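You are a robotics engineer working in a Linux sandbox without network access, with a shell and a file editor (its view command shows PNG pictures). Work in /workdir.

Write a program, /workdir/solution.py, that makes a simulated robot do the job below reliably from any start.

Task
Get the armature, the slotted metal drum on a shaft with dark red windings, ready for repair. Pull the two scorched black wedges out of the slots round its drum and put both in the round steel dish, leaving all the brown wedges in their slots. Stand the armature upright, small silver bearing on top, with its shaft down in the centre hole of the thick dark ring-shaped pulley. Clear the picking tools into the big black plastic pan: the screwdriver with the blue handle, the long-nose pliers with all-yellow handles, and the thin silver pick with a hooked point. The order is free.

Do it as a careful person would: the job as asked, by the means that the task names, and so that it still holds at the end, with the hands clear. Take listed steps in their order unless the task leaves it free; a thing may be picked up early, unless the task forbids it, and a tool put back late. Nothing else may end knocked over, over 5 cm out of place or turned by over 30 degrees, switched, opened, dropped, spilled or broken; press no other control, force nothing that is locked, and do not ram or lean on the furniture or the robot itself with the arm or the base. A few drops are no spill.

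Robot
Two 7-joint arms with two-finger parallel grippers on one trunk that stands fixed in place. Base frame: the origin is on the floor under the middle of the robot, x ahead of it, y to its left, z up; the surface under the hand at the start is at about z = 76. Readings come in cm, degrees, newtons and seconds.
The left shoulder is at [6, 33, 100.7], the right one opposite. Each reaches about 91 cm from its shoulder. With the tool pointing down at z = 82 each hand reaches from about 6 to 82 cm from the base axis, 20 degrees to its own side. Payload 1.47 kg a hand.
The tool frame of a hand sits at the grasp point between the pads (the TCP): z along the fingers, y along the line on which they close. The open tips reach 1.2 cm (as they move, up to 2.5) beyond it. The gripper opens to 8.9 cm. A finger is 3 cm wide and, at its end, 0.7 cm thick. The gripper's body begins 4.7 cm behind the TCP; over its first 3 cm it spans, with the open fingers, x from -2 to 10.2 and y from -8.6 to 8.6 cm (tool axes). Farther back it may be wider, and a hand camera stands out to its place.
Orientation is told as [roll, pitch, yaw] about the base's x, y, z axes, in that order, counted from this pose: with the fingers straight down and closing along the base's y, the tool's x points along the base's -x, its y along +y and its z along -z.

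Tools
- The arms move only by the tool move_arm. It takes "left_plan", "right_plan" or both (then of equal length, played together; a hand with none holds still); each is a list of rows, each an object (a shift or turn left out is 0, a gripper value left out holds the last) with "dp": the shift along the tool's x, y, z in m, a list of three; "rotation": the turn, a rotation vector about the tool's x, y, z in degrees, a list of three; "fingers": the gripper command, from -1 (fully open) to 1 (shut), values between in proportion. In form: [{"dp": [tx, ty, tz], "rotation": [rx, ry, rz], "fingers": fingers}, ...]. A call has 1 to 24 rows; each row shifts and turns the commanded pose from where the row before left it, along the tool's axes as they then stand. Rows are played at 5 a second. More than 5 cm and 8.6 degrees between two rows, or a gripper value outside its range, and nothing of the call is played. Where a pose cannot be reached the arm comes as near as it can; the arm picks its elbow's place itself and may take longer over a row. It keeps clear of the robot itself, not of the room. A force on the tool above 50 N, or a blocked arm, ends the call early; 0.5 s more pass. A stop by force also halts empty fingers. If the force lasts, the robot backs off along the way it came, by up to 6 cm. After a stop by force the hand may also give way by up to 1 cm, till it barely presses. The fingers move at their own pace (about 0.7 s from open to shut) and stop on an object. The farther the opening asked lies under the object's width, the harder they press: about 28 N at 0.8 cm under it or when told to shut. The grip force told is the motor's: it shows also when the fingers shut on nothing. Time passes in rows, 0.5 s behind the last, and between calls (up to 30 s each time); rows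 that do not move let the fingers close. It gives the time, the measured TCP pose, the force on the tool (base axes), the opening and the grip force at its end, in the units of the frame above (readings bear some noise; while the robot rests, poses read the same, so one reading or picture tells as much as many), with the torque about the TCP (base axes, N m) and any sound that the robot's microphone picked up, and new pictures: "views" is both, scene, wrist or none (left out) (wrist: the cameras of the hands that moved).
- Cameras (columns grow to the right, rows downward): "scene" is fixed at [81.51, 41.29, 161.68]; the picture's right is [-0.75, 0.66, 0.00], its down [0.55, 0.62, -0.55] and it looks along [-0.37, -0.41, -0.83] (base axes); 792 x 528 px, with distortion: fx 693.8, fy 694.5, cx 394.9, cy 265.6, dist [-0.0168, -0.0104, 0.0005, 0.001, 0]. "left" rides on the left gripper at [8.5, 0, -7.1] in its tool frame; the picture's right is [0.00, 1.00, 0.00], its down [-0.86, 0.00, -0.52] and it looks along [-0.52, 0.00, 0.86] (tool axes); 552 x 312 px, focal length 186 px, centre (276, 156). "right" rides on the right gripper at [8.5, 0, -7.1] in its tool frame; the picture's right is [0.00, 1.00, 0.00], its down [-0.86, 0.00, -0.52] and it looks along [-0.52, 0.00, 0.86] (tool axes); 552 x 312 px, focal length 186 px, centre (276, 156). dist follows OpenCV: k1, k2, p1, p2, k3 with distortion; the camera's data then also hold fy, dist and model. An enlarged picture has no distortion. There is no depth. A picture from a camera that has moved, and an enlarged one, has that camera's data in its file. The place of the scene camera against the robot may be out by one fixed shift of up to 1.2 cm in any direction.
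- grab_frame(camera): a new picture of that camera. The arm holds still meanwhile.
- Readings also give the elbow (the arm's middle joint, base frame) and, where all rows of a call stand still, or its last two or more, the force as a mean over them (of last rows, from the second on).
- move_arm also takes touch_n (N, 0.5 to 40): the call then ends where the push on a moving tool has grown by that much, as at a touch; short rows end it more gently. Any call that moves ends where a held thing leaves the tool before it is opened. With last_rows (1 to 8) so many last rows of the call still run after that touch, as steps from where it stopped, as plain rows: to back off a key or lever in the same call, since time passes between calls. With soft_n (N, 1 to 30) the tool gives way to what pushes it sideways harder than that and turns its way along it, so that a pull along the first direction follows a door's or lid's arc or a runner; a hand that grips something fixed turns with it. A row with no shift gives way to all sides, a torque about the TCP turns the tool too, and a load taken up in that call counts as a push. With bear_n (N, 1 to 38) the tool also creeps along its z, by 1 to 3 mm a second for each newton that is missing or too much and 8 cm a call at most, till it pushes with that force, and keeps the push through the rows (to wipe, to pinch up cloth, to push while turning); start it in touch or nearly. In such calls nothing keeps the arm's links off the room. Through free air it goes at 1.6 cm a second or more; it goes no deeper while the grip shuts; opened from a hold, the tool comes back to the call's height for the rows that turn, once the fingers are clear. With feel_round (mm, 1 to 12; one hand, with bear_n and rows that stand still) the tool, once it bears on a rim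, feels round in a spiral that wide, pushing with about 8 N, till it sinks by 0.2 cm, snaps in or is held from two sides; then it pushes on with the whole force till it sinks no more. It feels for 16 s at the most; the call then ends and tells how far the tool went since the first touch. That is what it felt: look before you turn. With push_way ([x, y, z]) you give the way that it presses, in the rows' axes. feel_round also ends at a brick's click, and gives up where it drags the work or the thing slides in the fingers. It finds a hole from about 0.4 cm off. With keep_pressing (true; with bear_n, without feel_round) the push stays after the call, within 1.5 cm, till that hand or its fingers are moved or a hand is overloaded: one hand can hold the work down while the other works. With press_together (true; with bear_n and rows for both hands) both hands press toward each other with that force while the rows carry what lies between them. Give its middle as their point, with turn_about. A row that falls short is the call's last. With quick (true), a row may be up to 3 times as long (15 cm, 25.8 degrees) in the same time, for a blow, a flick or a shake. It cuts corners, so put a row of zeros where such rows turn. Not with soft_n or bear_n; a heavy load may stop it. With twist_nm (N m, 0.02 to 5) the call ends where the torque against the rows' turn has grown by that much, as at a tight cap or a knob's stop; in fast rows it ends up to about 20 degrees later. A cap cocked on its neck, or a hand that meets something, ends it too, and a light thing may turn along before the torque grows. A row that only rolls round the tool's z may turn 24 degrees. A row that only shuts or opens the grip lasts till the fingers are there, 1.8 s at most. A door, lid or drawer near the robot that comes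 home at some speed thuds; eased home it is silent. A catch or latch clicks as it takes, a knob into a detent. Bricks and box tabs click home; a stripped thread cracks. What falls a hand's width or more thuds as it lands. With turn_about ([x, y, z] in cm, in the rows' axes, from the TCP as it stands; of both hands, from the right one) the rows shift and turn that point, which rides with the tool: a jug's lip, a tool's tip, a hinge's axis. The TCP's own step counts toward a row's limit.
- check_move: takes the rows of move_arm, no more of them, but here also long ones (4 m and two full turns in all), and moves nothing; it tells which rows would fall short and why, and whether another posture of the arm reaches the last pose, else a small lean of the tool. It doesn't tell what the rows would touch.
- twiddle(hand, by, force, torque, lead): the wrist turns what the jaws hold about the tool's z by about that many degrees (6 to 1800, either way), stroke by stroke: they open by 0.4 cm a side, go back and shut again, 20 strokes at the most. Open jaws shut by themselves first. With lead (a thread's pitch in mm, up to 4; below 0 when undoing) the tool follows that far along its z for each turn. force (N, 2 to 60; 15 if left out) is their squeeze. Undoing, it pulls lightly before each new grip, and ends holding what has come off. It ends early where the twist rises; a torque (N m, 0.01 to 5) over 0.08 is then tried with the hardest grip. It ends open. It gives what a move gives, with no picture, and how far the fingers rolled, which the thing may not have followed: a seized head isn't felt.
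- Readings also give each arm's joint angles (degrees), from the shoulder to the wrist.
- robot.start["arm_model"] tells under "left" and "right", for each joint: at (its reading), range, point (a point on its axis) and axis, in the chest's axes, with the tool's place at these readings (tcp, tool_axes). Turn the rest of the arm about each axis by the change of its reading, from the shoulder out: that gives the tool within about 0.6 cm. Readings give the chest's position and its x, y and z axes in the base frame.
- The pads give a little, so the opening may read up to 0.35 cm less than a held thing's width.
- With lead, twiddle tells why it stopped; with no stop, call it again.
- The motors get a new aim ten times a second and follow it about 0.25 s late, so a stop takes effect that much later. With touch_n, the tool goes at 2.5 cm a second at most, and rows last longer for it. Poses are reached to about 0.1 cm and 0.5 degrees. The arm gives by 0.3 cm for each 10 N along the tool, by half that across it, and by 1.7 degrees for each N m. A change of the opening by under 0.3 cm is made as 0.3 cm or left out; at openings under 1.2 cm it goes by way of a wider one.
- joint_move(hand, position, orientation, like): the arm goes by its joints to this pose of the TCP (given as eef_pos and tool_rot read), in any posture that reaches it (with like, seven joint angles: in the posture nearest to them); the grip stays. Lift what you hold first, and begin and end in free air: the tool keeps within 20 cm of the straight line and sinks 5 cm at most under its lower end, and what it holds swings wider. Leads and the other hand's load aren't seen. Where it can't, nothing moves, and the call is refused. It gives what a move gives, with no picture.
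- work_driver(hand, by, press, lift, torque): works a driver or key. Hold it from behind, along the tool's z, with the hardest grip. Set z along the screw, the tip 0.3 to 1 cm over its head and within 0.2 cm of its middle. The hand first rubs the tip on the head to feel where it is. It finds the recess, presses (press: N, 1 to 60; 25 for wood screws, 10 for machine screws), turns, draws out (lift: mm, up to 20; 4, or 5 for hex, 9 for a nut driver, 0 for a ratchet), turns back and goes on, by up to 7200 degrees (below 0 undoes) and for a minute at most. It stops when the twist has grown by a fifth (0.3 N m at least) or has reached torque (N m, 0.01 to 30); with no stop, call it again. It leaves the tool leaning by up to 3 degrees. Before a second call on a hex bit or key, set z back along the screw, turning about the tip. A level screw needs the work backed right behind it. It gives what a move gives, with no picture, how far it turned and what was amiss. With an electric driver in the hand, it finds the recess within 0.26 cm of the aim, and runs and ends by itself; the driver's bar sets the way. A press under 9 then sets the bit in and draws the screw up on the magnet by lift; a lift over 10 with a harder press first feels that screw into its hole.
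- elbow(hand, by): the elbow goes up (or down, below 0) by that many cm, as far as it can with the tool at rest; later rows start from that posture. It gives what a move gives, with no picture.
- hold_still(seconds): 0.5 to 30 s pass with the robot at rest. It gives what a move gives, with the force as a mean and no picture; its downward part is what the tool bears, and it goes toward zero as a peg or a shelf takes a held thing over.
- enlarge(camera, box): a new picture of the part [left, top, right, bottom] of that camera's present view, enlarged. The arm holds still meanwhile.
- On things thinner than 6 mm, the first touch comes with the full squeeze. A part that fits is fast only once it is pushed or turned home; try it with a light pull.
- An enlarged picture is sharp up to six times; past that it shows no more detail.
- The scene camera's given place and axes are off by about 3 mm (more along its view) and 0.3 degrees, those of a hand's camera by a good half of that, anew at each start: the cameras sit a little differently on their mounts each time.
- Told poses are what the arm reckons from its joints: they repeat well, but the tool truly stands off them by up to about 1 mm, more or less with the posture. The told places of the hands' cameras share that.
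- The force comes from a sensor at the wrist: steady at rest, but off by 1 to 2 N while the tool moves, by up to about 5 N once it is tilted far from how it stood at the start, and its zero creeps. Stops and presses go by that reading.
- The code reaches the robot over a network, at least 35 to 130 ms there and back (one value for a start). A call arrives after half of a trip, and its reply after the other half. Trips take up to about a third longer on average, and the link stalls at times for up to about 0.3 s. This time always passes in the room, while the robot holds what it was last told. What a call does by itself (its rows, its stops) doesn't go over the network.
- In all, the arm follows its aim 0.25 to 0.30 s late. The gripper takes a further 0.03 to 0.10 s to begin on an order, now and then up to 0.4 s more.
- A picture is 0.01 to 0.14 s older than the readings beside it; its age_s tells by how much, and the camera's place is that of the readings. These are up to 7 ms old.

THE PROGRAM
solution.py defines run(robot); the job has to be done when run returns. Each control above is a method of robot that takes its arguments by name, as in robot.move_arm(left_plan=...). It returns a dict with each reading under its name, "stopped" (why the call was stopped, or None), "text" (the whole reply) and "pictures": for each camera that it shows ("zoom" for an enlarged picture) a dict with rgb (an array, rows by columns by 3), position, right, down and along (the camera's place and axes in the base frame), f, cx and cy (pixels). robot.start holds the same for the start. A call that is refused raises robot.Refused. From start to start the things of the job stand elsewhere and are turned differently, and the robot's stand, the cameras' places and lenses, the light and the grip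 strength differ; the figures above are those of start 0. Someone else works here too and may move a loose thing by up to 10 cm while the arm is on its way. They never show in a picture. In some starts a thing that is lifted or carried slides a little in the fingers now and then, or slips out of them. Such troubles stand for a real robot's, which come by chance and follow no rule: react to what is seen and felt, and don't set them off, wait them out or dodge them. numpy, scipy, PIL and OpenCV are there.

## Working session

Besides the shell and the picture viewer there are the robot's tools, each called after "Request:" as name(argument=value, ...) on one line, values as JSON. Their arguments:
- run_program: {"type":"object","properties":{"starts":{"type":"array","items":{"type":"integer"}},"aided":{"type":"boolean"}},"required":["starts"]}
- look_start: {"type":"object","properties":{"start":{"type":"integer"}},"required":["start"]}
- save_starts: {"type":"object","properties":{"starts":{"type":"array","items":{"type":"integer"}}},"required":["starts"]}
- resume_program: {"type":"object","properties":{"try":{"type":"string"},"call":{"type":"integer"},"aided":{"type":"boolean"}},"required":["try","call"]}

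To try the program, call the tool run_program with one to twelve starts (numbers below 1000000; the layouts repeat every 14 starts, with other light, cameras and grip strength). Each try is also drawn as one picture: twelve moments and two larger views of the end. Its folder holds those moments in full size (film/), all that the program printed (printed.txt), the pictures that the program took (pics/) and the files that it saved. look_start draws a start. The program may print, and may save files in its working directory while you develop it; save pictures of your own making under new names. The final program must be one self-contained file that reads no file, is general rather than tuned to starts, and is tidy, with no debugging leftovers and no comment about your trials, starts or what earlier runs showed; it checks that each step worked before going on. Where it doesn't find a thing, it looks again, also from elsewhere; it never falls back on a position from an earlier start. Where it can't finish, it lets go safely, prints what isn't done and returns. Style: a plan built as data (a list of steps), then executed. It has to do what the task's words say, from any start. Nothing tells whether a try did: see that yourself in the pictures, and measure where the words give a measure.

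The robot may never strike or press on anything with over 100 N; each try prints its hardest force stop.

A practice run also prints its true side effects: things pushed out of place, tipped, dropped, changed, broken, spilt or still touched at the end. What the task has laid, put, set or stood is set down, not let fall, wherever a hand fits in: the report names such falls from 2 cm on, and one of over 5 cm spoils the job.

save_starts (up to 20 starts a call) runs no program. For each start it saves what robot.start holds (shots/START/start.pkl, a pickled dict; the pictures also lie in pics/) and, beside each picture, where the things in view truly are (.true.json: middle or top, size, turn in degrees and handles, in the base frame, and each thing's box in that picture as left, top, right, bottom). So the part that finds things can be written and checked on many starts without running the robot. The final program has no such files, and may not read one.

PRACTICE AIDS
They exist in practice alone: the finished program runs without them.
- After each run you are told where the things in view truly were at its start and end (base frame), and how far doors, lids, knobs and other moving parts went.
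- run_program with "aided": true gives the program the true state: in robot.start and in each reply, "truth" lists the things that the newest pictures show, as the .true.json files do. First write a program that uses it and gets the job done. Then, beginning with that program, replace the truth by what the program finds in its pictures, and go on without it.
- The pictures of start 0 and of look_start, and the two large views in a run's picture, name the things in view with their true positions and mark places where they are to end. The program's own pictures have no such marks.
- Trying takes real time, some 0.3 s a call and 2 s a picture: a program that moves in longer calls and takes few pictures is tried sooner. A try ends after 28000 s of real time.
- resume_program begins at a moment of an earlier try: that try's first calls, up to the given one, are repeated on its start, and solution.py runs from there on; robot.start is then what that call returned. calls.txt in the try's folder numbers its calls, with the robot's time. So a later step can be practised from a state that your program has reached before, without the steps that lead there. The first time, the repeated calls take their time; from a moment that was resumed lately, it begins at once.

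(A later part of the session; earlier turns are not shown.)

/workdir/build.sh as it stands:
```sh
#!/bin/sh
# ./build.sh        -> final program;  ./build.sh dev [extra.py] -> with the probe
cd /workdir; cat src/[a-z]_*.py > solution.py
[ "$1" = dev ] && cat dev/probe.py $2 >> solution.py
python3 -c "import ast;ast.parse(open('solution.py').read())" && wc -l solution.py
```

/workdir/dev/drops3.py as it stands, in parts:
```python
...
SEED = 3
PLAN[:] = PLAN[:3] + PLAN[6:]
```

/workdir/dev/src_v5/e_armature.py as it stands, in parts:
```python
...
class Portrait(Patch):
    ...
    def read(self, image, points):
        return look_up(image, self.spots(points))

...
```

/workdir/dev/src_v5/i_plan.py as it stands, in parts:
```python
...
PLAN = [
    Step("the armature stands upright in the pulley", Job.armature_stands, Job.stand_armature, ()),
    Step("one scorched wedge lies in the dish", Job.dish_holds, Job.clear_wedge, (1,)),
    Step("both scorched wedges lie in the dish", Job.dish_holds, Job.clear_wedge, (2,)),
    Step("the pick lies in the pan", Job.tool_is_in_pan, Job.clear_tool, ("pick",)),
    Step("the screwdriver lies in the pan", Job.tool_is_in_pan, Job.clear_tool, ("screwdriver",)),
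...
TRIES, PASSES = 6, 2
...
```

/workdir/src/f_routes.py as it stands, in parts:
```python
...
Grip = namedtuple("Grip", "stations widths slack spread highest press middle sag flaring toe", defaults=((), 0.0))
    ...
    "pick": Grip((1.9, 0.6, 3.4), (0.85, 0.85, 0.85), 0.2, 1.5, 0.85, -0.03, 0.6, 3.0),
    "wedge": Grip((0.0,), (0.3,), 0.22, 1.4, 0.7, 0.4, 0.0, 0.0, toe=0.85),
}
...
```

```bash
cd /workdir && cat dev/x_pose.py; for s in 145 147 148; do echo == $s; cat runs/057_start$s/log.txt | cut -c1-220 | tail -60; done
```

```text
# ===== DEV: set each wedge down standing or leaning, to exercise the recovery
_carry = Job.carry
def carry(self, poses, step=2.5):
    if _sys._getframe(1).f_code.co_name != 'pull_wedge': return _carry(self, poses, step)
    if not hasattr(self, 'rng'): self.rng = np.random.default_rng(int(abs(self.rig.robot.start['pictures']['scene']['position'][0]) * 1000) + 5)
    rig, hand = self.rig, self.load.hand
    _carry(self, poses[:1], step); self.retreat(OTHER[hand]); rig.park(OTHER[hand])
    here = rig.pose(hand); tilt = np.degrees(np.arccos(-here.R[2, 2]))
    bottom = here.p + tip_reach(0) * here.R[:, 2] - 0.33 * here.R[:, 0] - 0.55 * UP
    arm = self.eyes.known['armature'].p
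    if self.pulled == 1:
        spot, R = at_height(arm + [-13 + self.rng.uniform(-3, 3), -3.5, 0], MAT), here.R
    else:
        t = DEV.truth['extension bar']; along = heading(t['yaw']); n = np.cross(UP, along); n *= np.sign(n[1])
        spot = at_height(np.array(t['centre']) + along * self.rng.uniform(-1.5, 2) + n * self.rng.uniform(1.3, 1.9), MAT)
        R = leaning(azimuth_of(-n) + self.rng.uniform(0, 20), tilt - 27)
    goal = Pose(spot - R @ (here.R.T @ (bottom - here.p)), R)
    rig.slide(hand, [Pose(at_height(goal.p, here.p[2]), R)], step=2.0); rig.slide(hand, [shifted(goal, 2 * UP)], step=1.0)
    rig.slide(hand, [shifted(goal, 0.1 * UP)], step=0.2, touch_n=2.0)
    LOG('DROP wedge', self.pulled, 'at', spot, 'off', rig.pose(hand).p - goal.p)
    self.spread(hand, 1.4); rig.slide(hand, [backed(rig.pose(hand), 3)], step=0.6)
    self.check_hold('left the tool')
Job.carry = carry
PLAN[:] = PLAN[:3] + PLAN[7:]; PASSES = 1
== 145
  v85 wedges count 1 true [[66.6, -0.2, 77.4], [45.2, -34.8, 78.4]]
  v86 wedges count 1 true [[66.6, -0.2, 77.4], [45.2, -34.8, 78.4]]
  v87 wedges (0.55, [66.6, -0.4]) true [[66.6, -0.2, 77.4], [45.2, -34.8, 78.4]]
  v88 wedges true [[66.6, -0.2, 77.4], [45.2, -34.8, 78.4]]
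  v89 wedges true [[66.6, -0.2, 77.4], [45.2, -34.8, 78.4]]
  v90 wedges true [[66.6, -0.2, 77.4], [45.2, -34.8, 78.4]]
  v91 wedges true [[66.6, -0.2, 77.4], [45.2, -34.8, 78.4]]
  v92 wedges (0.55, [66.6, -0.4]) true [[66.6, -0.2, 77.4], [45.2, -34.8, 78.4]]
ROUTE wedge right (0, 0, 10, 2) t 478
  feel right 1.88 z 80.2
PRINT Setback on the way to 'both scorched wedges lie in the dish': the fingers did not get down beside the wedge.
  v94 dish 0.88 err [-0.13, -0.32] 0
FOUND dish err [-0.13, -0.32] 0 t 502
  v95 wedges count 0 true [[66.6, -0.2, 77.4], [45.2, -34.8, 78.4]]
  v96 wedges count 0 true [[66.6, -0.2, 77.4], [45.2, -34.8, 78.4]]
  v97 wedges count 1 true [[66.6, -0.2, 77.4], [45.2, -34.8, 78.4]]
  v98 wedges count 1 true [[66.6, -0.2, 77.4], [45.2, -34.8, 78.4]]
  v99 wedges true [[66.6, -0.2, 77.4], [45.2, -34.8, 78.4]]
  v100 wedges true [[66.6, -0.2, 77.4], [45.2, -34.8, 78.4]]
  v101 wedges true [[66.6, -0.2, 77.4], [45.2, -34.8, 78.4]]
  v102 wedges true [[66.6, -0.2, 77.4], [45.2, -34.8, 78.4]]
  v103 wedges true [[66.6, -0.2, 77.4], [45.2, -34.8, 78.4]]
  v104 wedges (0.55, [66.6, 0.2]) true [[66.6, -0.2, 77.4], [45.2, -34.8, 78.4]]
  v105 wedges true [[66.6, -0.2, 77.4], [45.2, -34.8, 78.4]]
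  v106 wedges true [[66.6, -0.2, 77.4], [45.2, -34.8, 78.4]]
  v107 wedges true [[66.6, -0.2, 77.4], [45.2, -34.8, 78.4]]
  v108 wedges true [[66.6, -0.2, 77.4], [45.2, -34.8, 78.4]]
  v109 wedges (0.55, [66.7, 0.1]) true [[66.6, -0.2, 77.4], [45.2, -34.8, 78.4]]
ROUTE wedge right (0, 180, 10, 7) t 539
  feel right 0.19 z 85.34
  feel right 1.82 z 80.14
PRINT Setback on the way to 'both scorched wedges lie in the dish': the fingers did not get down beside the wedge.
  v111 dish 0.88 err [-0.13, -0.32] 0
FOUND dish err [-0.13, -0.32] 0 t 562
  v112 wedges count 0 true [[66.6, -0.2, 77.4], [45.2, -34.8, 78.4]]
  v113 wedges count 0 true [[66.6, -0.2, 77.4], [45.2, -34.8, 78.4]]
  v114 wedges count 1 true [[66.6, -0.2, 77.4], [45.2, -34.8, 78.4]]
  v115 wedges count 1 true [[66.6, -0.2, 77.4], [45.2, -34.8, 78.4]]
  v116 wedges (0.55, [66.5, -0.2]) true [[66.6, -0.2, 77.4], [45.2, -34.8, 78.4]]
  v117 wedges true [[66.6, -0.2, 77.4], [45.2, -34.8, 78.4]]
  v118 wedges true [[66.6, -0.2, 77.4], [45.2, -34.8, 78.4]]
  v119 wedges (0.67, [75.4, -7.1]) true [[66.6, -0.2, 77.4], [45.2, -34.8, 78.4]]
  v120 wedges true [[66.6, -0.2, 77.4], [45.2, -34.8, 78.4]]
  v121 wedges true [[66.6, -0.2, 77.4], [45.2, -34.8, 78.4]]
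  v122 wedges true [[66.6, -0.2, 77.4], [45.2, -34.8, 78.4]]
  v123 wedges (0.55, [66.6, -0.4]) true [[66.6, -0.2, 77.4], [45.2, -34.8, 78.4]]
ROUTE wedge right (0, 0, 18, -17) t 586
  feel right 0.91 z 79.35
  clasp right 0.17 N 23.7
  v125 dish 0.52 err [0.19, -0.16] 0
  lower wedge high by 0.45
  v126 dish 0.87 err [-0.13, -0.48] 0
FOUND dish err [-0.13, -0.48] 0 t 622
  v127 wedges count 1 true [[45.2, -31.0, 77.6], [45.2, -34.8, 78.4]]
  v128 wedges count 1 true [[45.2, -31.0, 77.6], [45.2, -34.8, 78.4]]
  v129 wedges count 2 true [[45.2, -31.0, 77.6], [45.2, -34.8, 78.4]]
  v130 armature 0.77 err [-0.11, -0.38, 0.12] 2.1
FOUND armature err [-0.11, -0.38, 0.12] 2.1 t 629
  v131 pulley's rim 0.56 at [80.19, 7.81, 80.1]
PRINT The job is done.
== 147
DROP wedge 2 at [60.54, -4.42, 76.5] off [0.01, 0.06, 0.29]
PRINT Setback on the way to 'both scorched wedges lie in the dish': the wedge slipped out of the fingers.
  v54 dish 0.88 err [0.17, -0.1] 0
FOUND dish err [0.17, -0.1] 0 t 349
  v55 wedges count 0 true [[61.1, -4.9, 77.3], [38.4, -26.9, 78.4]]
  v56 wedges count 0 true [[61.1, -4.9, 77.3], [38.4, -26.9, 78.4]]
  v57 wedges count 1 true [[61.1, -4.9, 77.3], [38.4, -26.9, 78.4]]
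  v58 wedges count 1 true [[61.1, -4.9, 77.3], [38.4, -26.9, 78.4]]
  v59 wedges (0.55, [61.0, -4.6]) true [[61.1, -4.9, 77.3], [38.4, -26.9, 78.4]]
  v60 wedges true [[61.1, -4.9, 77.3], [38.4, -26.9, 78.4]]
  v61 wedges true [[61.1, -4.9, 77.3], [38.4, -26.9, 78.4]]
  v62 wedges true [[61.1, -4.9, 77.3], [38.4, -26.9, 78.4]]
  v63 wedges true [[61.1, -4.9, 77.3], [38.4, -26.9, 78.4]]
  v64 wedges (0.55, [61.2, -4.7]) true [[61.1, -4.9, 77.3], [38.4, -26.9, 78.4]]
ROUTE wedge right (0, 0, 10, 8) t 366
  feel right 1.79 z 80.11
PRINT Setback on the way to 'both scorched wedges lie in the dish': the fingers did not get down beside the wedge.
  v66 dish 0.87 err [0.17, -0.1] 0
FOUND dish err [0.17, -0.1] 0 t 387
  v67 wedges count 1 true [[61.5, -4.6, 77.0], [38.4, -26.9, 78.4]]
  v68 wedges count 1 true [[61.5, -4.6, 77.0], [38.4, -26.9, 78.4]]
  v69 wedges count 1 true [[61.5, -4.6, 77.0], [38.4, -26.9, 78.4]]
  v70 wedges count 1 true [[61.5, -4.6, 77.0], [38.4, -26.9, 78.4]]
  v71 wedges true [[61.5, -4.6, 77.0], [38.4, -26.9, 78.4]]
  v72 wedges true [[61.5, -4.6, 77.0], [38.4, -26.9, 78.4]]
  v73 wedges true [[61.5, -4.6, 77.0], [38.4, -26.9, 78.4]]
  v74 wedges true [[61.5, -4.6, 77.0], [38.4, -26.9, 78.4]]
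  v75 wedges true [[61.5, -4.6, 77.0], [38.4, -26.9, 78.4]]
  v76 wedges true [[61.5, -4.6, 77.0], [38.4, -26.9, 78.4]]
  v77 wedges true [[61.5, -4.6, 77.0], [38.4, -26.9, 78.4]]
  v78 wedges true [[61.5, -4.6, 77.0], [38.4, -26.9, 78.4]]
  v79 wedges true [[61.5, -4.6, 77.0], [38.4, -26.9, 78.4]]
  v80 wedges true [[61.5, -4.6, 77.0], [38.4, -26.9, 78.4]]
PRINT Lost on the way to 'both scorched wedges lie in the dish': a wedge is nowhere to be seen.
  v81 dish 0.88 err [0.17, -0.1] 0
FOUND dish err [0.17, -0.1] 0 t 403
  v82 wedges count 1 true [[61.5, -4.6, 77.0], [38.4, -26.9, 78.4]]
  v83 wedges count 1 true [[61.5, -4.6, 77.0], [38.4, -26.9, 78.4]]
  v84 wedges count 1 true [[61.5, -4.6, 77.0], [38.4, -26.9, 78.4]]
  v85 wedges count 1 true [[61.5, -4.6, 77.0], [38.4, -26.9, 78.4]]
  v86 wedges (0.55, [61.3, -4.6]) true [[61.5, -4.6, 77.0], [38.4, -26.9, 78.4]]
  v87 wedges true [[61.5, -4.6, 77.0], [38.4, -26.9, 78.4]]
  v88 wedges true [[61.5, -4.6, 77.0], [38.4, -26.9, 78.4]]
  v89 wedges true [[61.5, -4.6, 77.0], [38.4, -26.9, 78.4]]
  v90 wedges true [[61.5, -4.6, 77.0], [38.4, -26.9, 78.4]]
  v91 wedges true [[61.5, -4.6, 77.0], [38.4, -26.9, 78.4]]
  v92 wedges (0.55, [61.2, -4.4]) true [[61.5, -4.6, 77.0], [38.4, -26.9, 78.4]]
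ROUTE wedge right (0, 0, 18, -19) t 423
  feel right 1.76 z 80.2
PRINT Setback on the way to 'both scorched wedges lie in the dish': the fingers did not get down beside the wedge.
  v94 dish 0.87 err [0.17, -0.1] 0
FOUND dish err [0.17, -0.1] 0 t 445
  v95 wedges count 1 true [[61.8, -4.0, 76.6], [38.4, -26.9, 78.4]]
  v96 wedges count 1 true [[61.8, -4.0, 76.6], [38.4, -26.9, 78.4]]
  v97 wedges count 1 true [[61.8, -4.0, 76.6], [38.4, -26.9, 78.4]]
  v98 wedges count 1 true [[61.8, -4.0, 76.6], [38.4, -26.9, 78.4]]
  v99 armature 0.73 err [0.11, 0.05, 0.02] 1.8
FOUND armature err [0.11, 0.05, 0.02] 1.8 t 453
  v100 pulley's rim 0.72 at [75.27, 3.15, 80.1]
PRINT Not done: both scorched wedges lie in the dish.
== 148
FOUND dish err [-0.15, -0.12] 0 t 272
  v47 wedges count 0 true [[71.8, 7.4, 83.7], [33.4, -17.0, 78.4]]
  v48 wedges count 1 true [[71.8, 7.4, 83.7], [33.4, -17.0, 78.4]]
  v49 armature 0.72 err [-0.26, -0.1, 0.33] 1.6
FOUND armature err [-0.26, -0.1, 0.33] 1.6 t 277
  v50 pulley's rim 0.76 at [75.02, 7.92, 80.1]
  v51 armature_at 0.45 err [-0.3, -0.43, -0.05] 2.0
  signs -46:1.00 -30:0.14 -13:0.21 5:0.05 23:0.11 41:0.07 true [-50]
  v53 armature_at 0.5 err [-0.23, -0.15, -0.0] 2.3
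  signs -39:0.41 -22:0.15 -3:0.72 15:0.10 33:0.01 true [-4]
ROUTE pull right (54, 0) t 305
  clasp left 2.68 N 27.8
  v55 armature_at 0.51 err [0.0, 0.01, -0.05] 1.2
  signs -34:0.30 -18:0.12 0:0.59 18:0.13 34:0.02 true [1]
  feel right 0.67 z 84.96
  clasp right 0.16 N 24.2
DROP wedge 2 at [60.14, 0.7, 76.5] off [-0.0, 0.01, 0.3]
PRINT Setback on the way to 'both scorched wedges lie in the dish': the wedge slipped out of the fingers.
  v57 dish 0.85 err [0.17, -0.28] 0
FOUND dish err [0.17, -0.28] 0 t 370
  v58 wedges count 0 true [[60.8, 0.0, 77.3], [33.4, -17.0, 78.4]]
  v59 wedges count 1 true [[60.8, 0.0, 77.3], [33.4, -17.0, 78.4]]
  v60 wedges count 1 true [[60.8, 0.0, 77.3], [33.4, -17.0, 78.4]]
  v61 wedges count 1 true [[60.8, 0.0, 77.3], [33.4, -17.0, 78.4]]
  v62 wedges true [[60.8, 0.0, 77.3], [33.4, -17.0, 78.4]]
  v63 wedges true [[60.8, 0.0, 77.3], [33.4, -17.0, 78.4]]
  v64 wedges true [[60.8, 0.0, 77.3], [33.4, -17.0, 78.4]]
  v65 wedges (0.65, [70.4, -6.9]) true [[60.8, 0.0, 77.3], [33.4, -17.0, 78.4]]
  v66 wedges true [[60.8, 0.0, 77.3], [33.4, -17.0, 78.4]]
  v67 wedges true [[60.8, 0.0, 77.3], [33.4, -17.0, 78.4]]
  v68 wedges true [[60.8, 0.0, 77.3], [33.4, -17.0, 78.4]]
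  v69 wedges true [[60.8, 0.0, 77.3], [33.4, -17.0, 78.4]]
  v70 wedges true [[60.8, 0.0, 77.3], [33.4, -17.0, 78.4]]
  v71 wedges true [[60.8, 0.0, 77.3], [33.4, -17.0, 78.4]]
  v72 wedges true [[60.8, 0.0, 77.3], [33.4, -17.0, 78.4]]
  v73 wedges true [[60.8, 0.0, 77.3], [33.4, -17.0, 78.4]]
PRINT Lost on the way to 'both scorched wedges lie in the dish': a wedge is nowhere to be seen.
  v74 dish 0.86 err [0.17, -0.28] 0
FOUND dish err [0.17, -0.28] 0 t 398
  v75 wedges count 0 true [[60.8, 0.0, 77.3], [33.4, -17.0, 78.4]]
  v76 wedges count 1 true [[60.8, 0.0, 77.3], [33.4, -17.0, 78.4]]
  v77 wedges count 1 true [[60.8, 0.0, 77.3], [33.4, -17.0, 78.4]]
  v78 wedges count 1 true [[60.8, 0.0, 77.3], [33.4, -17.0, 78.4]]
  v79 wedges (0.55, [61.0, -0.1]) true [[60.8, 0.0, 77.3], [33.4, -17.0, 78.4]]
  v80 wedges true [[60.8, 0.0, 77.3], [33.4, -17.0, 78.4]]
  v81 wedges true [[60.8, 0.0, 77.3], [33.4, -17.0, 78.4]]
  v82 wedges true [[60.8, 0.0, 77.3], [33.4, -17.0, 78.4]]
  v83 wedges true [[60.8, 0.0, 77.3], [33.4, -17.0, 78.4]]
  v84 wedges true [[60.8, 0.0, 77.3], [33.4, -17.0, 78.4]]
  v85 wedges true [[60.8, 0.0, 77.3], [33.4, -17.0, 78.4]]
  v86 wedges true [[60.8, 0.0, 77.3], [33.4, -17.0, 78.4]]
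  v87 wedges true [[60.8, 0.0, 77.3], [33.4, -17.0, 78.4]]
  v88 wedges true [[60.8, 0.0, 77.3], [33.4, -17.0, 78.4]]
  v89 wedges true [[60.8, 0.0, 77.3], [33.4, -17.0, 78.4]]
  v90 wedges true [[60.8, 0.0, 77.3], [33.4, -17.0, 78.4]]
PRINT Lost on the way to 'both scorched wedges lie in the dish': a wedge is nowhere to be seen.
  v91 armature 0.76 err [0.0, -0.09, -0.17] 1.4
FOUND armature err [0.0, -0.09, -0.17] 1.4 t 427
  v92 pulley's rim 0.63 at [75.17, 7.91, 80.1]
PRINT Not done: both scorched wedges lie in the dish.
```

```bash
cd /workdir && cat src/d_vision.py
```

```text
# --------------------------------------------------------------------------- pictures

BENCH = (20.0, 95.0, 60.0)      # the part of it that the arms can work on: nearest x, farthest x, half width
FEATURES = ("edges", "light", "red", "blue", "yellow", "wine", "slender", "sooty", "grey", "black")


def ramp(value, zero, one):
    return np.clip((value - zero) / (one - zero), 0.0, 1.0)


def blurred(image, sigma):
    return cv2.GaussianBlur(image, (0, 0), sigma) if sigma > 0.25 else image


def look_up(image, spots):
    """The values of an image at spots given as column + 1j * row."""
    columns, rows = spots.real.astype(np.float32), spots.imag.astype(np.float32)
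    return cv2.remap(np.ascontiguousarray(image, np.float32), columns, rows, cv2.INTER_LINEAR)


class View:
    """A picture with its camera. Screens are convex clouds of points that hide the scene behind them."""

    def __init__(self, picture, screens=()):
        self.rgb = picture["rgb"].astype(np.float32)
        self.eye = np.array(picture["position"], float)
        self.axes = np.array([picture["right"], picture["down"], picture["along"]], float)
        self.focal = np.array([picture["f"], picture.get("fy", picture["f"])])
        self.centre = np.array([picture["cx"], picture["cy"]])
        self.distortion = picture.get("dist", (0.0,) * 5)
        self.clear = np.ones(self.rgb.shape[:2], np.float32)
        for cloud in screens:
            if self.depth(cloud).min() > 1:
                corners = np.clip(self.project(cloud), -2e4, 2e4).astype(np.int32)
                cv2.fillConvexPoly(self.clear, cv2.convexHull(corners), 0.0)

    def depth(self, points):
        return (points - self.eye) @ self.axes[2]

    def project(self, points):
        local = (points - self.eye) @ self.axes.T
        x, y = np.moveaxis(local[..., :2] / np.maximum(local[..., 2:], 1e-3), -1, 0)
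        k1, k2, p1, p2, k3 = self.distortion
        r2 = np.minimum(x * x + y * y, 1.0)
        gain = 1 + r2 * (k1 + r2 * (k2 + r2 * k3))
        bent = [x * gain + 2 * p1 * x * y + p2 * (r2 + 2 * x * x), y * gain + p1 * (r2 + 2 * y * y) + 2 * p2 * x * y]
        return np.stack(bent, axis=-1) * self.focal + self.centre

    def features(self, points, scale):
        """Edges and colours on a grid of points that has `scale` points to the cm, and where they are in sight."""
        pixels = np.clip(self.project(points) - 0.5, -9, 9999).astype(np.float32)
        clear = cv2.remap(self.clear, pixels, None, cv2.INTER_NEAREST)
        clear = cv2.erode(clear, np.ones((5, 5), np.uint8))
        if not clear.any():
            return {name: 0 * clear for name in FEATURES}, clear
        fineness = self.focal[0] / np.median(self.depth(points[clear > 0])) / scale
        smooth = blurred(self.rgb, 0.4 * fineness)
        rgb = cv2.remap(smooth, pixels, None, cv2.INTER_LINEAR, borderMode=cv2.BORDER_REPLICATE)
        r, g, b = np.moveaxis(np.log(blurred(rgb, 0.6) + 8), -1, 0)
        light, warm, sallow = (r + g + b) / 3, r - g, g - b
        width = np.hypot(1.0, 0.8 / fineness)
        steps = [(cv2.Sobel(c, -1, 1, 0) + 1j * cv2.Sobel(c, -1, 0, 1)) * width / 3 for c in (light, warm, sallow)]
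        edges = sum(s * s for s in steps) / (sum(np.abs(s) ** 2 for s in steps) + 0.13 ** 2)
        bright = np.percentile(light[clear > 0], 75)
        colour = np.dstack([light - 2, 2 * warm + 2, 2 * sallow + 2])
        usual = cv2.medianBlur(np.clip(colour * 60, 0, 255).astype(np.uint8), 2 * int(1.6 * scale) + 1)
        odd = colour - usual / np.float32(60)
        oddness = np.linalg.norm(odd, axis=2)
        yellow = ramp(sallow - warm, 0.0, 0.2) * ramp(sallow, 0.2, 0.35) * ramp(warm, -0.15, 0.0)
        glaring_yellow = ramp(rgb[..., :2].min(axis=2), 230, 245) * ramp(sallow - warm, 0.02, 0.08)
        return {
            "edges": edges,
            "light": light,
            "red": warm - sallow,
            "blue": ramp(warm, -0.1, -0.45) * ramp(sallow, -0.05, -0.25),
            "yellow": np.maximum(yellow, glaring_yellow),
            "wine": ramp(warm - sallow, 0.27, 0.5) * ramp(warm, 0.25, 0.45) * ramp(light - bright, -0.1, -0.4),
            "slender": ramp(oddness, 0.12, 0.36),
            "sooty": ramp(oddness, 0.2, 0.6) * ramp(odd[..., 0], -0.1, -0.35) * ramp(warm, 0.5, 0.35),
            "grey": ramp(warm + sallow, 0.42, 0.28),
            "black": ramp(light - bright, -0.25, -0.7) * ramp(np.abs(warm - 0.1), 0.45, 0.25),
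        }, clear


class Patch:
    """What some views show, laid on a square of a plane. Each spot is taken from the views that face it best."""

    def __init__(self, views, plane, half, scale):
        self.plane, self.scale, self.middle = plane, scale, int(half * scale)
        ticks = np.arange(-self.middle, self.middle + 1) / scale
        points = plane.p + ticks[None, :, None] * plane.R[:, 0] + ticks[:, None, None] * plane.R[:, 1]
        sums, total = dict.fromkeys(FEATURES, 0.0), 0.0
        for view in views:
            features, clear = view.features(points, scale)
            weight = clear * (0.1 + np.abs(unit(view.eye - points) @ plane.R[:, 2])).astype(np.float32) ** 10
            total = total + weight
            sums = {name: sums[name] + weight * features[name] for name in FEATURES}
        self.points, self.clear = points, (total > 0).astype(np.float32)
        self.maps = {name: sums[name] / np.where(total > 0, total, 1) for name in FEATURES}

    def within(self, score, radius):
        """The smoothed map of scores, struck out beyond radius from the middle and off the bench."""
        x, y, _ = np.moveaxis(self.points, -1, 0)
        near = np.linalg.norm(self.points - self.plane.p, axis=-1) <= radius
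        return np.where(near & (x > BENCH[0]) & (x < BENCH[1]) & (np.abs(y) < BENCH[2]), blurred(score, 0.7), -1.0)


# --------------------------------------------------------------------------- flat things

def arc(radius, start=0, end=180, centre=(0, 0)):
    angles = np.radians(np.linspace(start, end, 2 + int(abs(end - start) / 6)))
    return list(centre + radius * np.column_stack([np.cos(angles), np.sin(angles)]))


# Outlines from above, one half of each, with x along the thing. The body has the colour; lines are further edges.
# The height is that of the outline; a thing looks the same again after period; detail is how finely it is drawn.
# A tell is two boxes (x, x, y, y), by how much more the colour must cover the first, as drawn or mirrored,
# and what failing that takes off the score. Gapes are the angles to which a thing with a pivot may stand open.
Shape = namedtuple("Shape", "height period detail colour body lines tells gapes", defaults=([], [], (0,)))
SHAPES = {
    "screwdriver": Shape(
        TABLE + 1.7, 360, 1.0, "blue",
        body=[(0, 0), (0, 0.7), (-0.7, 1), (-1.6, 0.87), (-3.2, 1.1), (-5.5, 1.3), (-7, 1.15), (-7.85, 0.6),
              (-7.85, 0)],
        lines=[[(0.2, 0.25), (7, 0.25)]]),
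    "pliers": Shape(
        TABLE + 1.1, 360, 1.0, "yellow",
        body=[(-2, 0.55), (-1.65, 1.5), (-2.7, 1.8), (-4.5, 2), (-6.2, 2.1), (-8.3, 1.75), (-8.3, 0.78), (-6.2, 1.1),
              (-2.7, 0.77), (-2, 0.55)],
        lines=[[(3.8, 0.15), (0.8, 0.75), (0, 0.92), (-0.7, 0.8), (-1.65, 1.35)]],
        gapes=(0, 11, 22, 32)),
    "pick": Shape(
        TABLE + 0.9, 360, 1.3, "slender",
        body=[(-3.2, 0), (-3.2, 0.16), (0, 0.16), (0, 0.43), (4.9, 0.43), (4.9, 0)],
        lines=[[(-0.1, 0.16), (-2.8, 0.16)]],
        tells=[((0.6, 4.3, -1, 1), (-2.6, -0.6, -1, 1), 0.12, 0.3),              # the handle is thicker than the stem,
               ((0.6, 4.3, -0.3, 0.3), (5.6, 6.6, -0.3, 0.3), 0.4, 0.3),         # it ends here
               ((0.6, 4.3, -0.3, 0.3), (0.6, 4.3, 0.75, 1.2), 0.5, 0.3),         # and is no thicker;
               ((-2.6, -0.6, -0.12, 0.12), (-5, -4.2, -0.2, 0.2), 0.25, 0.3),    # the stem ends there,
               ((-4, -2.9, 0.45, 0.95), (-4, -2.9, -0.95, -0.45), 0.09, 0.1)]),  # in a hook to one side
    "wedge": Shape(TABLE + 0.5, 180, 1.0, "sooty", body=[(1, 0), (1, 0.2), (-1, 0.2), (-1, 0)]),
    "pulley": Shape(TABLE + 4.1, 0, 1.3, None, body=arc(5.2), lines=[arc(r) for r in (1.75, 2.3, 2.95, 3.25, 4.0)]),
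    "pulley's rim": Shape(TABLE + 4.1, 0, 1.3, None, body=arc(5.2)),
    "dish": Shape(TABLE + 4.2, 0, 0.7, "grey", body=arc(7.4)),
    "pan": Shape(
        TABLE + 5.8, 180, 0.5, "black",
        body=[(11, 0)] + arc(2.6, 0, 90, (8.4, 5.4)) + arc(2.6, 90, 180, (-8.4, 5.4)) + [(-11, 0)]),
}
FAIR_FIT, CLEAR_FIT = 0.55, 0.7

Sighting = namedtuple("Sighting", "score pose gape", defaults=(0,))


def opened(shape, gape):
    """The shape with its two halves spread by this angle about the pivot."""
    def spread(line):
        points = np.array(line, float) @ [1, 1j]
        points *= np.exp(0.5j * np.radians(gape) * np.sign(points.real))
        return np.column_stack([points.real, points.imag])

    return shape._replace(body=spread(shape.body), lines=[spread(line) for line in shape.lines])


def traced(lines, scale):
    """Points, as complex numbers, every half grid step along the lines and their mirror images, and their ways."""
    points, ways = [], []
    for line in lines:
        corners = np.array(line, float) @ [1, 1j]
        for a, b in zip(corners, corners[1:]):
            n = int(np.ceil(abs(b - a) * 2 * scale))
            if n:
                points.append(a + (b - a) * (np.arange(n) + 0.5) / n)
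                ways.append(np.full(n, (b - a) / abs(b - a) * np.sqrt(abs(b - a) / n)))
    points, ways = np.concatenate(points), np.concatenate(ways)
    return np.concatenate([points, points.conj()]), np.concatenate([ways, ways.conj()])


def extent(name):
    return float(np.abs(traced([SHAPES[name].body] + SHAPES[name].lines, 1)[0]).max())


def stencils(shape, yaw, scale):
    """Correlation kernels of a shape: edge ways, edge weights, and body against its surroundings."""
    spin = np.exp(1j * np.radians(yaw))
    points, ways = traced([shape.body] + shape.lines, scale)
    length = np.sum(np.abs(ways) ** 2)
    spots = points * spin * scale
    rim = max(2, int(round(0.09 * np.abs(points).max() * scale)))
    half = int(np.abs(spots).max()) + 2 * rim + 2
    cells = np.round(spots.imag).astype(int) + half, np.round(spots.real).astype(int) + half
    across, weights = np.zeros((2 * half + 1,) * 2, np.complex64), np.zeros((2 * half + 1,) * 2, np.float32)
    np.add.at(across, cells, -(ways * spin) ** 2 / length)
    np.add.at(weights, cells, np.abs(ways) ** 2 / length)
    body, corners = np.zeros(weights.shape, np.uint8), np.array(shape.body, float) @ [1, 1j]
    for outline in (corners, corners.conj()):
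        outline = outline * spin * scale + half * (1 + 1j)
        cv2.fillPoly(body, [np.round(16 * np.column_stack([outline.real, outline.imag])).astype(np.int32)], 1, shift=4)
    grown = [cv2.dilate(body, cv2.getStructuringElement(cv2.MORPH_ELLIPSE, (2 * k + 1,) * 2)) for k in (1, 1 + rim)]
    inside, around = cv2.erode(body, np.ones((2, 2), np.uint8)), grown[1] - grown[0]
    return across, weights, *((part / max(1, part.sum())).astype(np.float32) for part in (inside, around))


def correlate(image, kernel):
    image, kernel = np.ascontiguousarray(image, np.float32), np.ascontiguousarray(kernel)
    return cv2.filter2D(image, -1, kernel, borderType=cv2.BORDER_CONSTANT)


def match(shape, patch, yaws):
    """For each spot of the patch, how well the shape fits there at best, and at which yaw and gape."""
    best, best_form = np.full(patch.clear.shape, -1.0), np.zeros(patch.clear.shape + (2,))
    edges = patch.maps["edges"]
    for yaw, gape in itertools.product(yaws, shape.gapes):
        across, weights, inside, around = stencils(opened(shape, gape), yaw, patch.scale)
        score = correlate(edges.real, across.real) + correlate(edges.imag, across.imag)
        score /= np.maximum(correlate(patch.clear, weights), 0.7)
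        if shape.colour:
            share = [correlate(patch.maps[shape.colour], part) / np.maximum(correlate(patch.clear, part), 0.6)
                     for part in (inside, around)]
            score = (score + share[0] - share[1]) / 2
        best_form[score > best] = yaw, gape
        best = np.maximum(best, score)
    return best, best_form


def peaks(score, apart, count):
    """(row, column) of the highest peaks of a map, highest first."""
    score, found = score.copy(), []
    for _ in range(count):
        peak = cv2.minMaxLoc(score)[3]
        cv2.circle(score, peak, int(apart), -1.0, -1)
        found.append(peak[::-1])
    return found


def best_fits(shape, patch, yaws, radius, apart, count):
    """Where the shape fits best within radius of the middle of the patch."""
    scores, forms = match(shape, patch, yaws)
    return [Sighting(scores[cell], Pose(patch.points[cell], turn(UP, forms[cell][0])), forms[cell][1])
            for cell in peaks(patch.within(scores, radius), apart * patch.scale, count)]


def level(point, z):
    return Pose(at_height(point, z), np.eye(3))


def spot_flat(name, views, centre, radius, count):
    """The likeliest places of a flat thing within about radius of centre."""
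    shape, size = SHAPES[name], extent(name)
    patch = Patch(views, level(centre, shape.height), radius + size, 4.5 * shape.detail)
    yaws = np.arange(0, shape.period or 1, min(15.0, 45 / size / shape.detail))
    return best_fits(shape._replace(gapes=shape.gapes[::2]), patch, yaws, radius, max(1.2, 0.6 * size), count)


def tell_margins(shape, views, pose):
    """By how much a thing that lies at the pose passes each tell of the shape."""
    patch = Patch(views, pose, max(np.abs(tell[:2]).max() for tell in shape.tells) + 1, 24)

    def cover(x0, x1, y0, y1, mirror):
        box = np.linspace(x0, x1, 24) + 1j * mirror * np.linspace(y0, y1, 24)[:, None]
        spots = box * patch.scale + patch.middle * (1 + 1j)
        return look_up(patch.maps[shape.colour], spots).mean() if look_up(patch.clear, spots).mean() > 0.7 else np.nan

    return [np.nan_to_num([cover(*more, mirror) - cover(*less, mirror) for mirror in (1, -1)]).max() - least
            for more, less, least, _ in shape.tells]


def measure_flat(name, views, guess):
    """The pose of a flat thing that lies about at guess."""
    shape, size = SHAPES[name], extent(name)
    patch = Patch(views, level(guess.p, shape.height), 1.3 * size + 2, 9 * shape.detail)
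    steps = np.arange(-5, 6) * 12 / size / shape.detail if shape.period else np.zeros(1)
    fit = best_fits(shape, patch, azimuth_of(guess.R[:, 0]) + steps, 0.4 + 0.1 * size, 0, 1)[0]
    if not shape.tells:
        return fit
    failings = ramp(np.array(tell_margins(shape, views, fit.pose)), 0, -0.1)
    return fit._replace(score=fit.score - failings @ [tell[-1] for tell in shape.tells])


def end_for_end(name, pose):
    """The pose in which a thing covers the same ground the other way round."""
    along = np.array(SHAPES[name].body)[:, 0]
    return Pose(pose.p + (along.min() + along.max()) * pose.R[:, 0], rolled(pose.R))


def best_flat(name, view, centre, radius):
    """The best fit of a flat thing within about radius of centre, whichever way round it lies."""
    pose = spot_flat(name, [view], centre, radius, 1)[0].pose
    poses = [pose, end_for_end(name, pose)] if SHAPES[name].period == 360 else [pose]
    return best_first(measure_flat(name, [view], pose) for pose in poses)[0]


def blobs(patch, mask):
    """A mask for each part of a mask that hangs together and is more than a speck."""
    _, labels, stats, _ = cv2.connectedComponentsWithStats(mask.astype(np.uint8))
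    return [labels == k for k in np.flatnonzero(stats[1:, cv2.CC_STAT_AREA] > 0.09 * patch.scale ** 2) + 1]


def sooty_blobs(patch):
    """Masks of the small black things on the patch, and of their darkest parts, as a stain may cling to one."""
    light = patch.maps["light"]
    for blob in blobs(patch, patch.maps["sooty"] > 0.5):
        if blob.sum() < 2 * patch.scale ** 2:
            yield blob
            yield from blobs(patch, blob & (patch.maps["sooty"] > 0.95))
            for depth in (0.4, 0.28):
                yield from blobs(patch, blob & (light < np.percentile(light[blob], 10) + depth))


def bar_like(patch, blob):
    """The pose, length and width of the bar that is most like a blob, and the blob's area."""
    points = patch.points[blob]
    variances, axes = np.linalg.eigh(np.cov(points[:, :2].T))
    width, length = np.sqrt(12 * np.abs(variances))
    return Pose(points.mean(axis=0), turn(UP, azimuth_of(axes[:, 1]))), length, width, len(points) / patch.scale ** 2


def surroundings(patch, blob):
    """A mask of the band round a blob."""
    gap = cv2.distanceTransform((~blob).astype(np.uint8), cv2.DIST_L2, 3) / patch.scale
    return (gap > 0.2) & (gap < 0.7)


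# A bar's contrast to the ground round it, the share of metal in that ground, and how cluttered it is at either end.
Bar = namedtuple("Bar", "pose length width contrast metal barer fuller")


def dark_bars(view, centre, radius):
    """The small dark bars that show within radius of centre, at its height. Each points to its barer end."""
    patch = Patch([view], Pose(centre, np.eye(3)), radius + 2.5, 24)
    light, clutter = patch.maps["light"], patch.maps["slender"]
    for blob in sooty_blobs(patch):
        pose, length, width, area = bar_like(patch, blob)
        if length > 2.8 or not 0.1 < width < 0.6 or area < 0.85 * length * width:
            continue
        around, ahead = surroundings(patch, blob), (patch.points - pose.p) @ pose.R[:, 0] > 0
        contrast, metal = np.percentile(light[around], 30) - np.median(light[blob]), patch.maps["grey"][around].mean()
        is_gap_in_metal = metal > 0.6 and clutter[around].mean() > 0.2
        is_in_sight = flat_distance(pose.p, centre) < radius and patch.clear[around].all()
        if is_in_sight and contrast > 0.25 and not is_gap_in_metal:
            ends = [clutter[around & half].mean() for half in (ahead, ~ahead)]
            pose = Pose(pose.p, pose.R if ends[0] < ends[1] else rolled(pose.R))
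            yield Bar(pose, length, width, contrast, metal, *sorted(ends))


def spot_wedges(view, centre, radius):
    """The wedges within radius of centre. One that does not lie flat looks short, and its middle is higher up."""
    found = []
    for pose, length, width, contrast, metal, barer, fuller in dark_bars(view, centre, radius):
        score = 1 - (barer + fuller + abs(length - 2)) / 2
        if 1.7 < length < 2.3 and contrast > 0.4 and score >= FAIR_FIT:
            height = 0.0
        elif barer < 0.12 and length * fuller > 0.43:
            height = 0.5        # it leans on something
        elif barer < 0.15 and fuller < 0.25 and metal < 0.07 and contrast > 0.53 and width < 0.45:
            height = 1.0        # it stands on end
        else:
            continue
        pose = shifted(pose, height * (view.eye - pose.p) / (view.eye - pose.p)[2])
        if all(flat_distance(pose.p, other.pose.p) > 1 for other in found):
            found.append(Sighting(FAIR_FIT if height else score, pose))
    return best_first(found)


def count_wedges(view, centre, radius):
    """How many wedges lie on a bright floor within radius of centre. Two may touch; their shadows are left out."""
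    patch, count = Patch([view], Pose(centre, np.eye(3)), radius + 2, 24), 0
    light = patch.maps["light"]
    for blob in blobs(patch, patch.maps["sooty"] > 0.4):
        darkest, floor = np.percentile(light[blob], 15), np.median(light[surroundings(patch, blob)])
        if darkest < floor - 0.4:
            pose, length, width, area = bar_like(patch, blob & (light < (darkest + floor) / 2))
            if flat_distance(pose.p, centre) < radius and 0.5 < length < 4.4 and area < 1.9:
                count += 2 if area > 0.4 and (length > 2.4 or width > 0.65) else 1
    return count


def best_first(sightings):
    return sorted(sightings, key=lambda sighting: -sighting.score)
```

```bash
cd /workdir && cp -r src dev/src_v6a && python3 - <<'E'
import re
p='src/f_routes.py'; s=open(p).read()
s=s.replace('"wedge": Grip((0.0,), (0.3,), 0.22,','"wedge": Grip((0.0, 0.65), (0.3, 0.3), 0.22,')
open(p,'w').write(s)
p='dev/x_pose.py'; s=open(p).read()
s=s.replace("PLAN[:] = PLAN[:3] + PLAN[7:]; PASSES = 1","PLAN[:] = PLAN[:3] + PLAN[6:]")
open(p,'w').write(s)
E
grep -n '"wedge": Grip' src/f_routes.py; grep -n "stations" src/*.py; ./build.sh dev dev/x_pose.py
```

```text
14:    "wedge": Grip((0.0, 0.65), (0.3, 0.3), 0.22, 1.4, 0.7, 0.4, 0.0, 0.0, toe=0.85),
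src/f_routes.py:9:Grip = namedtuple("Grip", "stations widths slack spread highest press middle sag flaring toe", defaults=((), 0.0))
src/f_routes.py:38:    point = at_height(thing.p + grip.stations[how.station] * thing.R[:, 0], MAT)
src/f_routes.py:82:    hows = map(Fetch._make, itertools.product(range(len(grip.stations)), (0, 180), LEAN_COSTS, [0]))
src/h_job.py:155:        width, lever = grip.widths[station], abs(grip.stations[station]) + FINGER_WIDTH / 2
2059 solution.py
```

Request:
run_program(starts=[147,148,145], aided=true)

```text
start 147: the program ran to its end; ended at 412 s after 260 calls; force stops 0; side effects: none; picture: runs/058_start147/film.png
truly, at the start (base frame, cm): scorched slot wedge middle [64.1, 0.1, 83.7], turned -132.0 degrees; steel parts dish middle [38.5, -24.5, 78.1], turned -83.0 degrees; scorched slot wedge middle [61.6, 2.0, 83.3], turned -132.0 degrees; armature middle [62.7, 0.2, 80.2], turned -132.0 degrees; pulley bore top [75.2, 3.1, 76.8], turned -90.0 degrees; screwdriver middle [67.0, -20.1, 77.8], turned 17.0 degrees; drain pan middle [30.8, 20.9, 78.9], turned -163.0 degrees; long nose pliers middle [69.5, -24.1, 77.0], turned 14.0 degrees; hook pick middle [59.7, 6.9, 76.9], turned -32.0 degrees; armature bearing middle [60.4, -2.4, 82.9], turned to -0.0 degrees (shut 0.0, open 360.0); wire scrap middle [54.5, -1.6, 76.6], turned -82.0 degrees; compressor shaft middle [57.6, 20.4, 87.8], turned to -0.0 degrees (shut 0.0, open 360.0); extension bar middle [61.4, -5.6, 77.0], turned -164.0 degrees; deep socket middle [64.2, -9.5, 77.3], turned -129.0 degrees; slot wedge middle [64.2, 1.8, 82.9], turned -132.0 degrees; long nose pliers handle middle [68.2, -22.8, 77.0], turned to 0.0 degrees (shut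 0.0, open 32.0)
truly, at the end (base frame, cm): scorched slot wedge middle [39.3, -23.0, 77.6], turned 45.0 degrees; steel parts dish middle [38.5, -24.5, 78.1], turned -83.0 degrees; armature middle [75.5, 3.1, 82.3], turned 30.0 degrees; screwdriver middle [67.0, -20.1, 77.8], turned 17.0 degrees; drain pan middle [30.8, 20.9, 78.9], turned -163.0 degrees; long nose pliers middle [69.5, -24.1, 77.0], turned 14.0 degrees; hook pick middle [59.7, 6.9, 76.9], turned -32.0 degrees
truly, parts that move: armature bearing turns from 0 (shut) to 360 (open) degrees: -0 at the start, -0.3 to 2.1 on the way, 2.1 at the end; compressor shaft turns from 0 (shut) to 360 (open) degrees: -0 at the start, -0 to -0 on the way, -0 at the end; long nose pliers handle turns from 0 (shut) to 32 (open) degrees: 0 at the start, 0 to 0 on the way, 0 at the end; puller tip slides from -50 (shut) to 20 (open) mm: -0 at the start, -0 to -0 on the way, -0 at the end; puller right jaw turns from -8 (shut) to 30 (open) degrees: -0 at the start, -0 to -0 on the way, -0 at the end; pulley bearing turns from 0 (shut) to 360 (open) degrees: -0 at the start, -0 to -0 on the way, -0 at the end; puller left jaw turns from -8 (shut) to 30 (open) degrees: -0 at the start, -0 to -0 on the way, -0 at the end
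Setback on the way to 'one scorched wedge lies in the dish': the wedge slipped out of the fingers.
Setback on the way to 'both scorched wedges lie in the dish': the wedge slipped out of the fingers.
The job is done.

start 148: the program ran to its end; ended at 1478 s after 1064 calls; force stops 0; side effects: none; picture: runs/058_start148/film.png
truly, at the start (base frame, cm): scorched slot wedge middle [64.1, 5.1, 83.7], turned -132.0 degrees; steel parts dish middle [33.1, -14.8, 78.1], turned 59.0 degrees; scorched slot wedge middle [61.6, 7.0, 83.3], turned -132.0 degrees; armature middle [62.7, 5.2, 80.2], turned -132.0 degrees; pulley bore top [75.2, 8.1, 76.8], turned -90.0 degrees; screwdriver middle [67.0, -15.1, 77.8], turned 17.0 degrees; drain pan middle [27.7, 17.6, 78.9], turned -84.0 degrees; long nose pliers middle [69.5, -19.1, 77.0], turned 14.0 degrees; hook pick middle [59.7, 11.9, 76.9], turned -32.0 degrees; compressor shaft middle [57.6, 25.4, 87.8], turned to -0.0 degrees (shut 0.0, open 360.0); compressor middle [58.0, 26.1, 82.0], turned -90.0 degrees; socket wrench middle [53.4, 15.0, 76.8], turned 4.0 degrees; armature bearing middle [60.4, 2.6, 82.9], turned to -0.0 degrees (shut 0.0, open 360.0); cold chisel middle [62.9, 18.3, 77.0], turned 1.0 degrees; slot wedge middle [65.4, 5.2, 82.4], turned -132.0 degrees; 8 mm spanner middle [66.1, 12.4, 76.7], turned 147.0 degrees
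truly, at the end (base frame, cm): scorched slot wedge middle [61.6, 0.6, 76.6], turned -99.0 degrees; steel parts dish middle [33.1, -14.8, 78.1], turned 59.0 degrees; scorched slot wedge middle [33.5, -17.1, 78.4], turned 9.0 degrees; armature middle [75.1, 8.0, 82.3], turned 29.0 degrees; screwdriver middle [67.0, -15.1, 77.8], turned 17.0 degrees; drain pan middle [27.7, 17.6, 78.9], turned -84.0 degrees; long nose pliers middle [69.5, -19.1, 77.0], turned 14.0 degrees; hook pick middle [59.7, 11.9, 76.9], turned -32.0 degrees
truly, parts that move: compressor shaft turns from 0 (shut) to 360 (open) degrees: -0 at the start, -0 to -0 on the way, -0 at the end; armature bearing turns from 0 (shut) to 360 (open) degrees: -0 at the start, -0 to -0 on the way, 0 at the end; long nose pliers handle turns from 0 (shut) to 32 (open) degrees: 0 at the start, 0 to 0 on the way, 0 at the end; puller tip slides from -50 (shut) to 20 (open) mm: -0 at the start, -0 to -0 on the way, -0 at the end; puller right jaw turns from -8 (shut) to 30 (open) degrees: -0 at the start, -0 to -0 on the way, -0 at the end; pulley bearing turns from 0 (shut) to 360 (open) degrees: -0 at the start, -0 to -0 on the way, 0 at the end; puller left jaw turns from -8 (shut) to 30 (open) degrees: -0 at the start, -0 to -0 on the way, -0 at the end
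ed wedges lie in the dish': the wedge slipped out of the fingers.
Setback on the way to 'both scorched wedges lie in the dish': the fingers did not get down beside the wedge.
Setback on the way to 'both scorched wedges lie in the dish': the fingers did not get down beside the wedge.
Lost on the way to 'both scorched wedges lie in the dish': a wedge is nowhere to be seen.
Setback on the way to 'both scorched wedges still lie in the dish': the fingers did not get down beside the wedge.
Setback on the way to 'both scorched wedges still lie in the dish': the fingers did not get down beside the wedge.
Setback on the way to 'both scorched wedges still lie in the dish': the fingers did not get down beside the wedge.
Setback on the way to 'both scorched wedges still lie in the dish': the fingers did not get down beside the wedge.
Setback on the way to 'both scorched wedges still lie in the dish': the fingers did not get down beside the wedge.
Setback on the way to 'both scorched wedges still lie in the dish': the fingers did not get down beside the wedge.
Setback on the way to 'both scorched wedges lie in the dish': the fingers did not get down beside the wedge.
Setback on the way to 'both scorched wedges lie in the dish': the fingers did not get down beside the wedge.
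Setback on the way to 'both scorched wedges lie in the dish': the fingers did not get down beside the wedge.
Setback on the way to 'both scorched wedges lie in the dish': the fingers did not get down beside the wedge.
Setback on the way to 'both scorched wedges lie in the dish': the fingers did not get down beside the wedge.
Setback on the way to 'both scorched wedges lie in the dish': the fingers did not get down beside the wedge.
Setback on the way to 'both scorched wedges still lie in the dish': the fingers did not get down beside the wedge.
Setback on the way to 'both scorched wedges still lie in the dish': the fingers did not get down beside the wedge.
Setback on the way to 'both scorched wedges still lie in the dish': the fingers did not get down beside the wedge.
Setback on the way to 'both scorched wedges still lie in the dish': the fingers did not get down beside the wedge.
Setback on the way to 'both scorched wedges still lie in the dish': the fingers did not get down beside the wedge.
Setback on the way to 'both scorched wedges still lie in the dish': the fingers did not get down beside the wedge.
Not done: both scorched wedges lie in the dish; both scorched wedges still lie in the dish.

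start 145: the program ran to its end; ended at 593 s after 380 calls; force stops 0; side effects: none; picture: runs/058_start145/film.png
truly, at the start (base frame, cm): scorched slot wedge middle [69.1, 5.1, 83.7], turned -132.0 degrees; steel parts dish middle [45.3, -31.9, 78.1], turned -3.0 degrees; scorched slot wedge middle [66.6, 7.0, 83.3], turned -132.0 degrees; armature middle [67.7, 5.2, 80.2], turned -132.0 degrees; pulley bore top [80.2, 8.1, 76.8], turned -90.0 degrees; screwdriver middle [72.0, -15.1, 77.8], turned 17.0 degrees; drain pan middle [34.1, -4.2, 78.9], turned -75.0 degrees; long nose pliers middle [74.5, -19.1, 77.0], turned 14.0 degrees; hook pick middle [64.7, 11.9, 76.9], turned -32.0 degrees; compressor shaft middle [62.6, 25.4, 87.8], turned to -0.0 degrees (shut 0.0, open 360.0); socket wrench middle [58.4, 15.0, 76.8], turned 4.0 degrees; armature bearing middle [65.4, 2.6, 82.9], turned to -0.0 degrees (shut 0.0, open 360.0); slot wedge middle [66.5, 8.1, 81.8], turned -132.0 degrees; wire scrap middle [59.5, 3.4, 76.6], turned -82.0 degrees; compressor middle [63.0, 26.1, 82.0], turned -90.0 degrees; slot wedge middle [68.3, 7.5, 82.8], turned -132.0 degrees
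truly, at the end (base frame, cm): scorched slot wedge middle [45.6, -30.4, 77.6], turned 46.0 degrees; steel parts dish middle [45.3, -31.9, 78.1], turned -3.0 degrees; armature middle [80.3, 8.0, 82.3], turned 27.0 degrees; pulley bore top [80.3, 8.1, 76.8], turned -90.0 degrees; screwdriver middle [72.0, -15.1, 77.8], turned 17.0 degrees; drain pan middle [34.1, -4.2, 78.9], turned -75.0 degrees; long nose pliers middle [74.5, -19.1, 77.0], turned 14.0 degrees; hook pick middle [64.4, 12.0, 76.9], turned -34.0 degrees
truly, parts that move: compressor shaft turns from 0 (shut) to 360 (open) degrees: -0 at the start, -0 to -0 on the way, -0 at the end; armature bearing turns from 0 (shut) to 360 (open) degrees: -0 at the start, -18.6 to -0 on the way, -18.6 at the end; long nose pliers handle turns from 0 (shut) to 32 (open) degrees: 0 at the start, 0 to 0 on the way, 0 at the end; puller tip slides from -50 (shut) to 20 (open) mm: -0 at the start, -0 to -0 on the way, -0 at the end; puller right jaw turns from -8 (shut) to 30 (open) degrees: -0 at the start, -0 to -0 on the way, -0 at the end; pulley bearing turns from 0 (shut) to 360 (open) degrees: -0 at the start, -0 to -0 on the way, 0 at the end
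Setback on the way to 'the armature stands upright in the pulley': the armature slipped out of the fingers.
Setback on the way to 'one scorched wedge lies in the dish': the wedge slipped out of the fingers.
Setback on the way to 'both scorched wedges lie in the dish': the wedge slipped out of the fingers.
Setback on the way to 'both scorched wedges lie in the dish': the wedge is no longer where it was.
Setback on the way to 'both scorched wedges lie in the dish': the wedge is no longer where it was.
The job is done.
```

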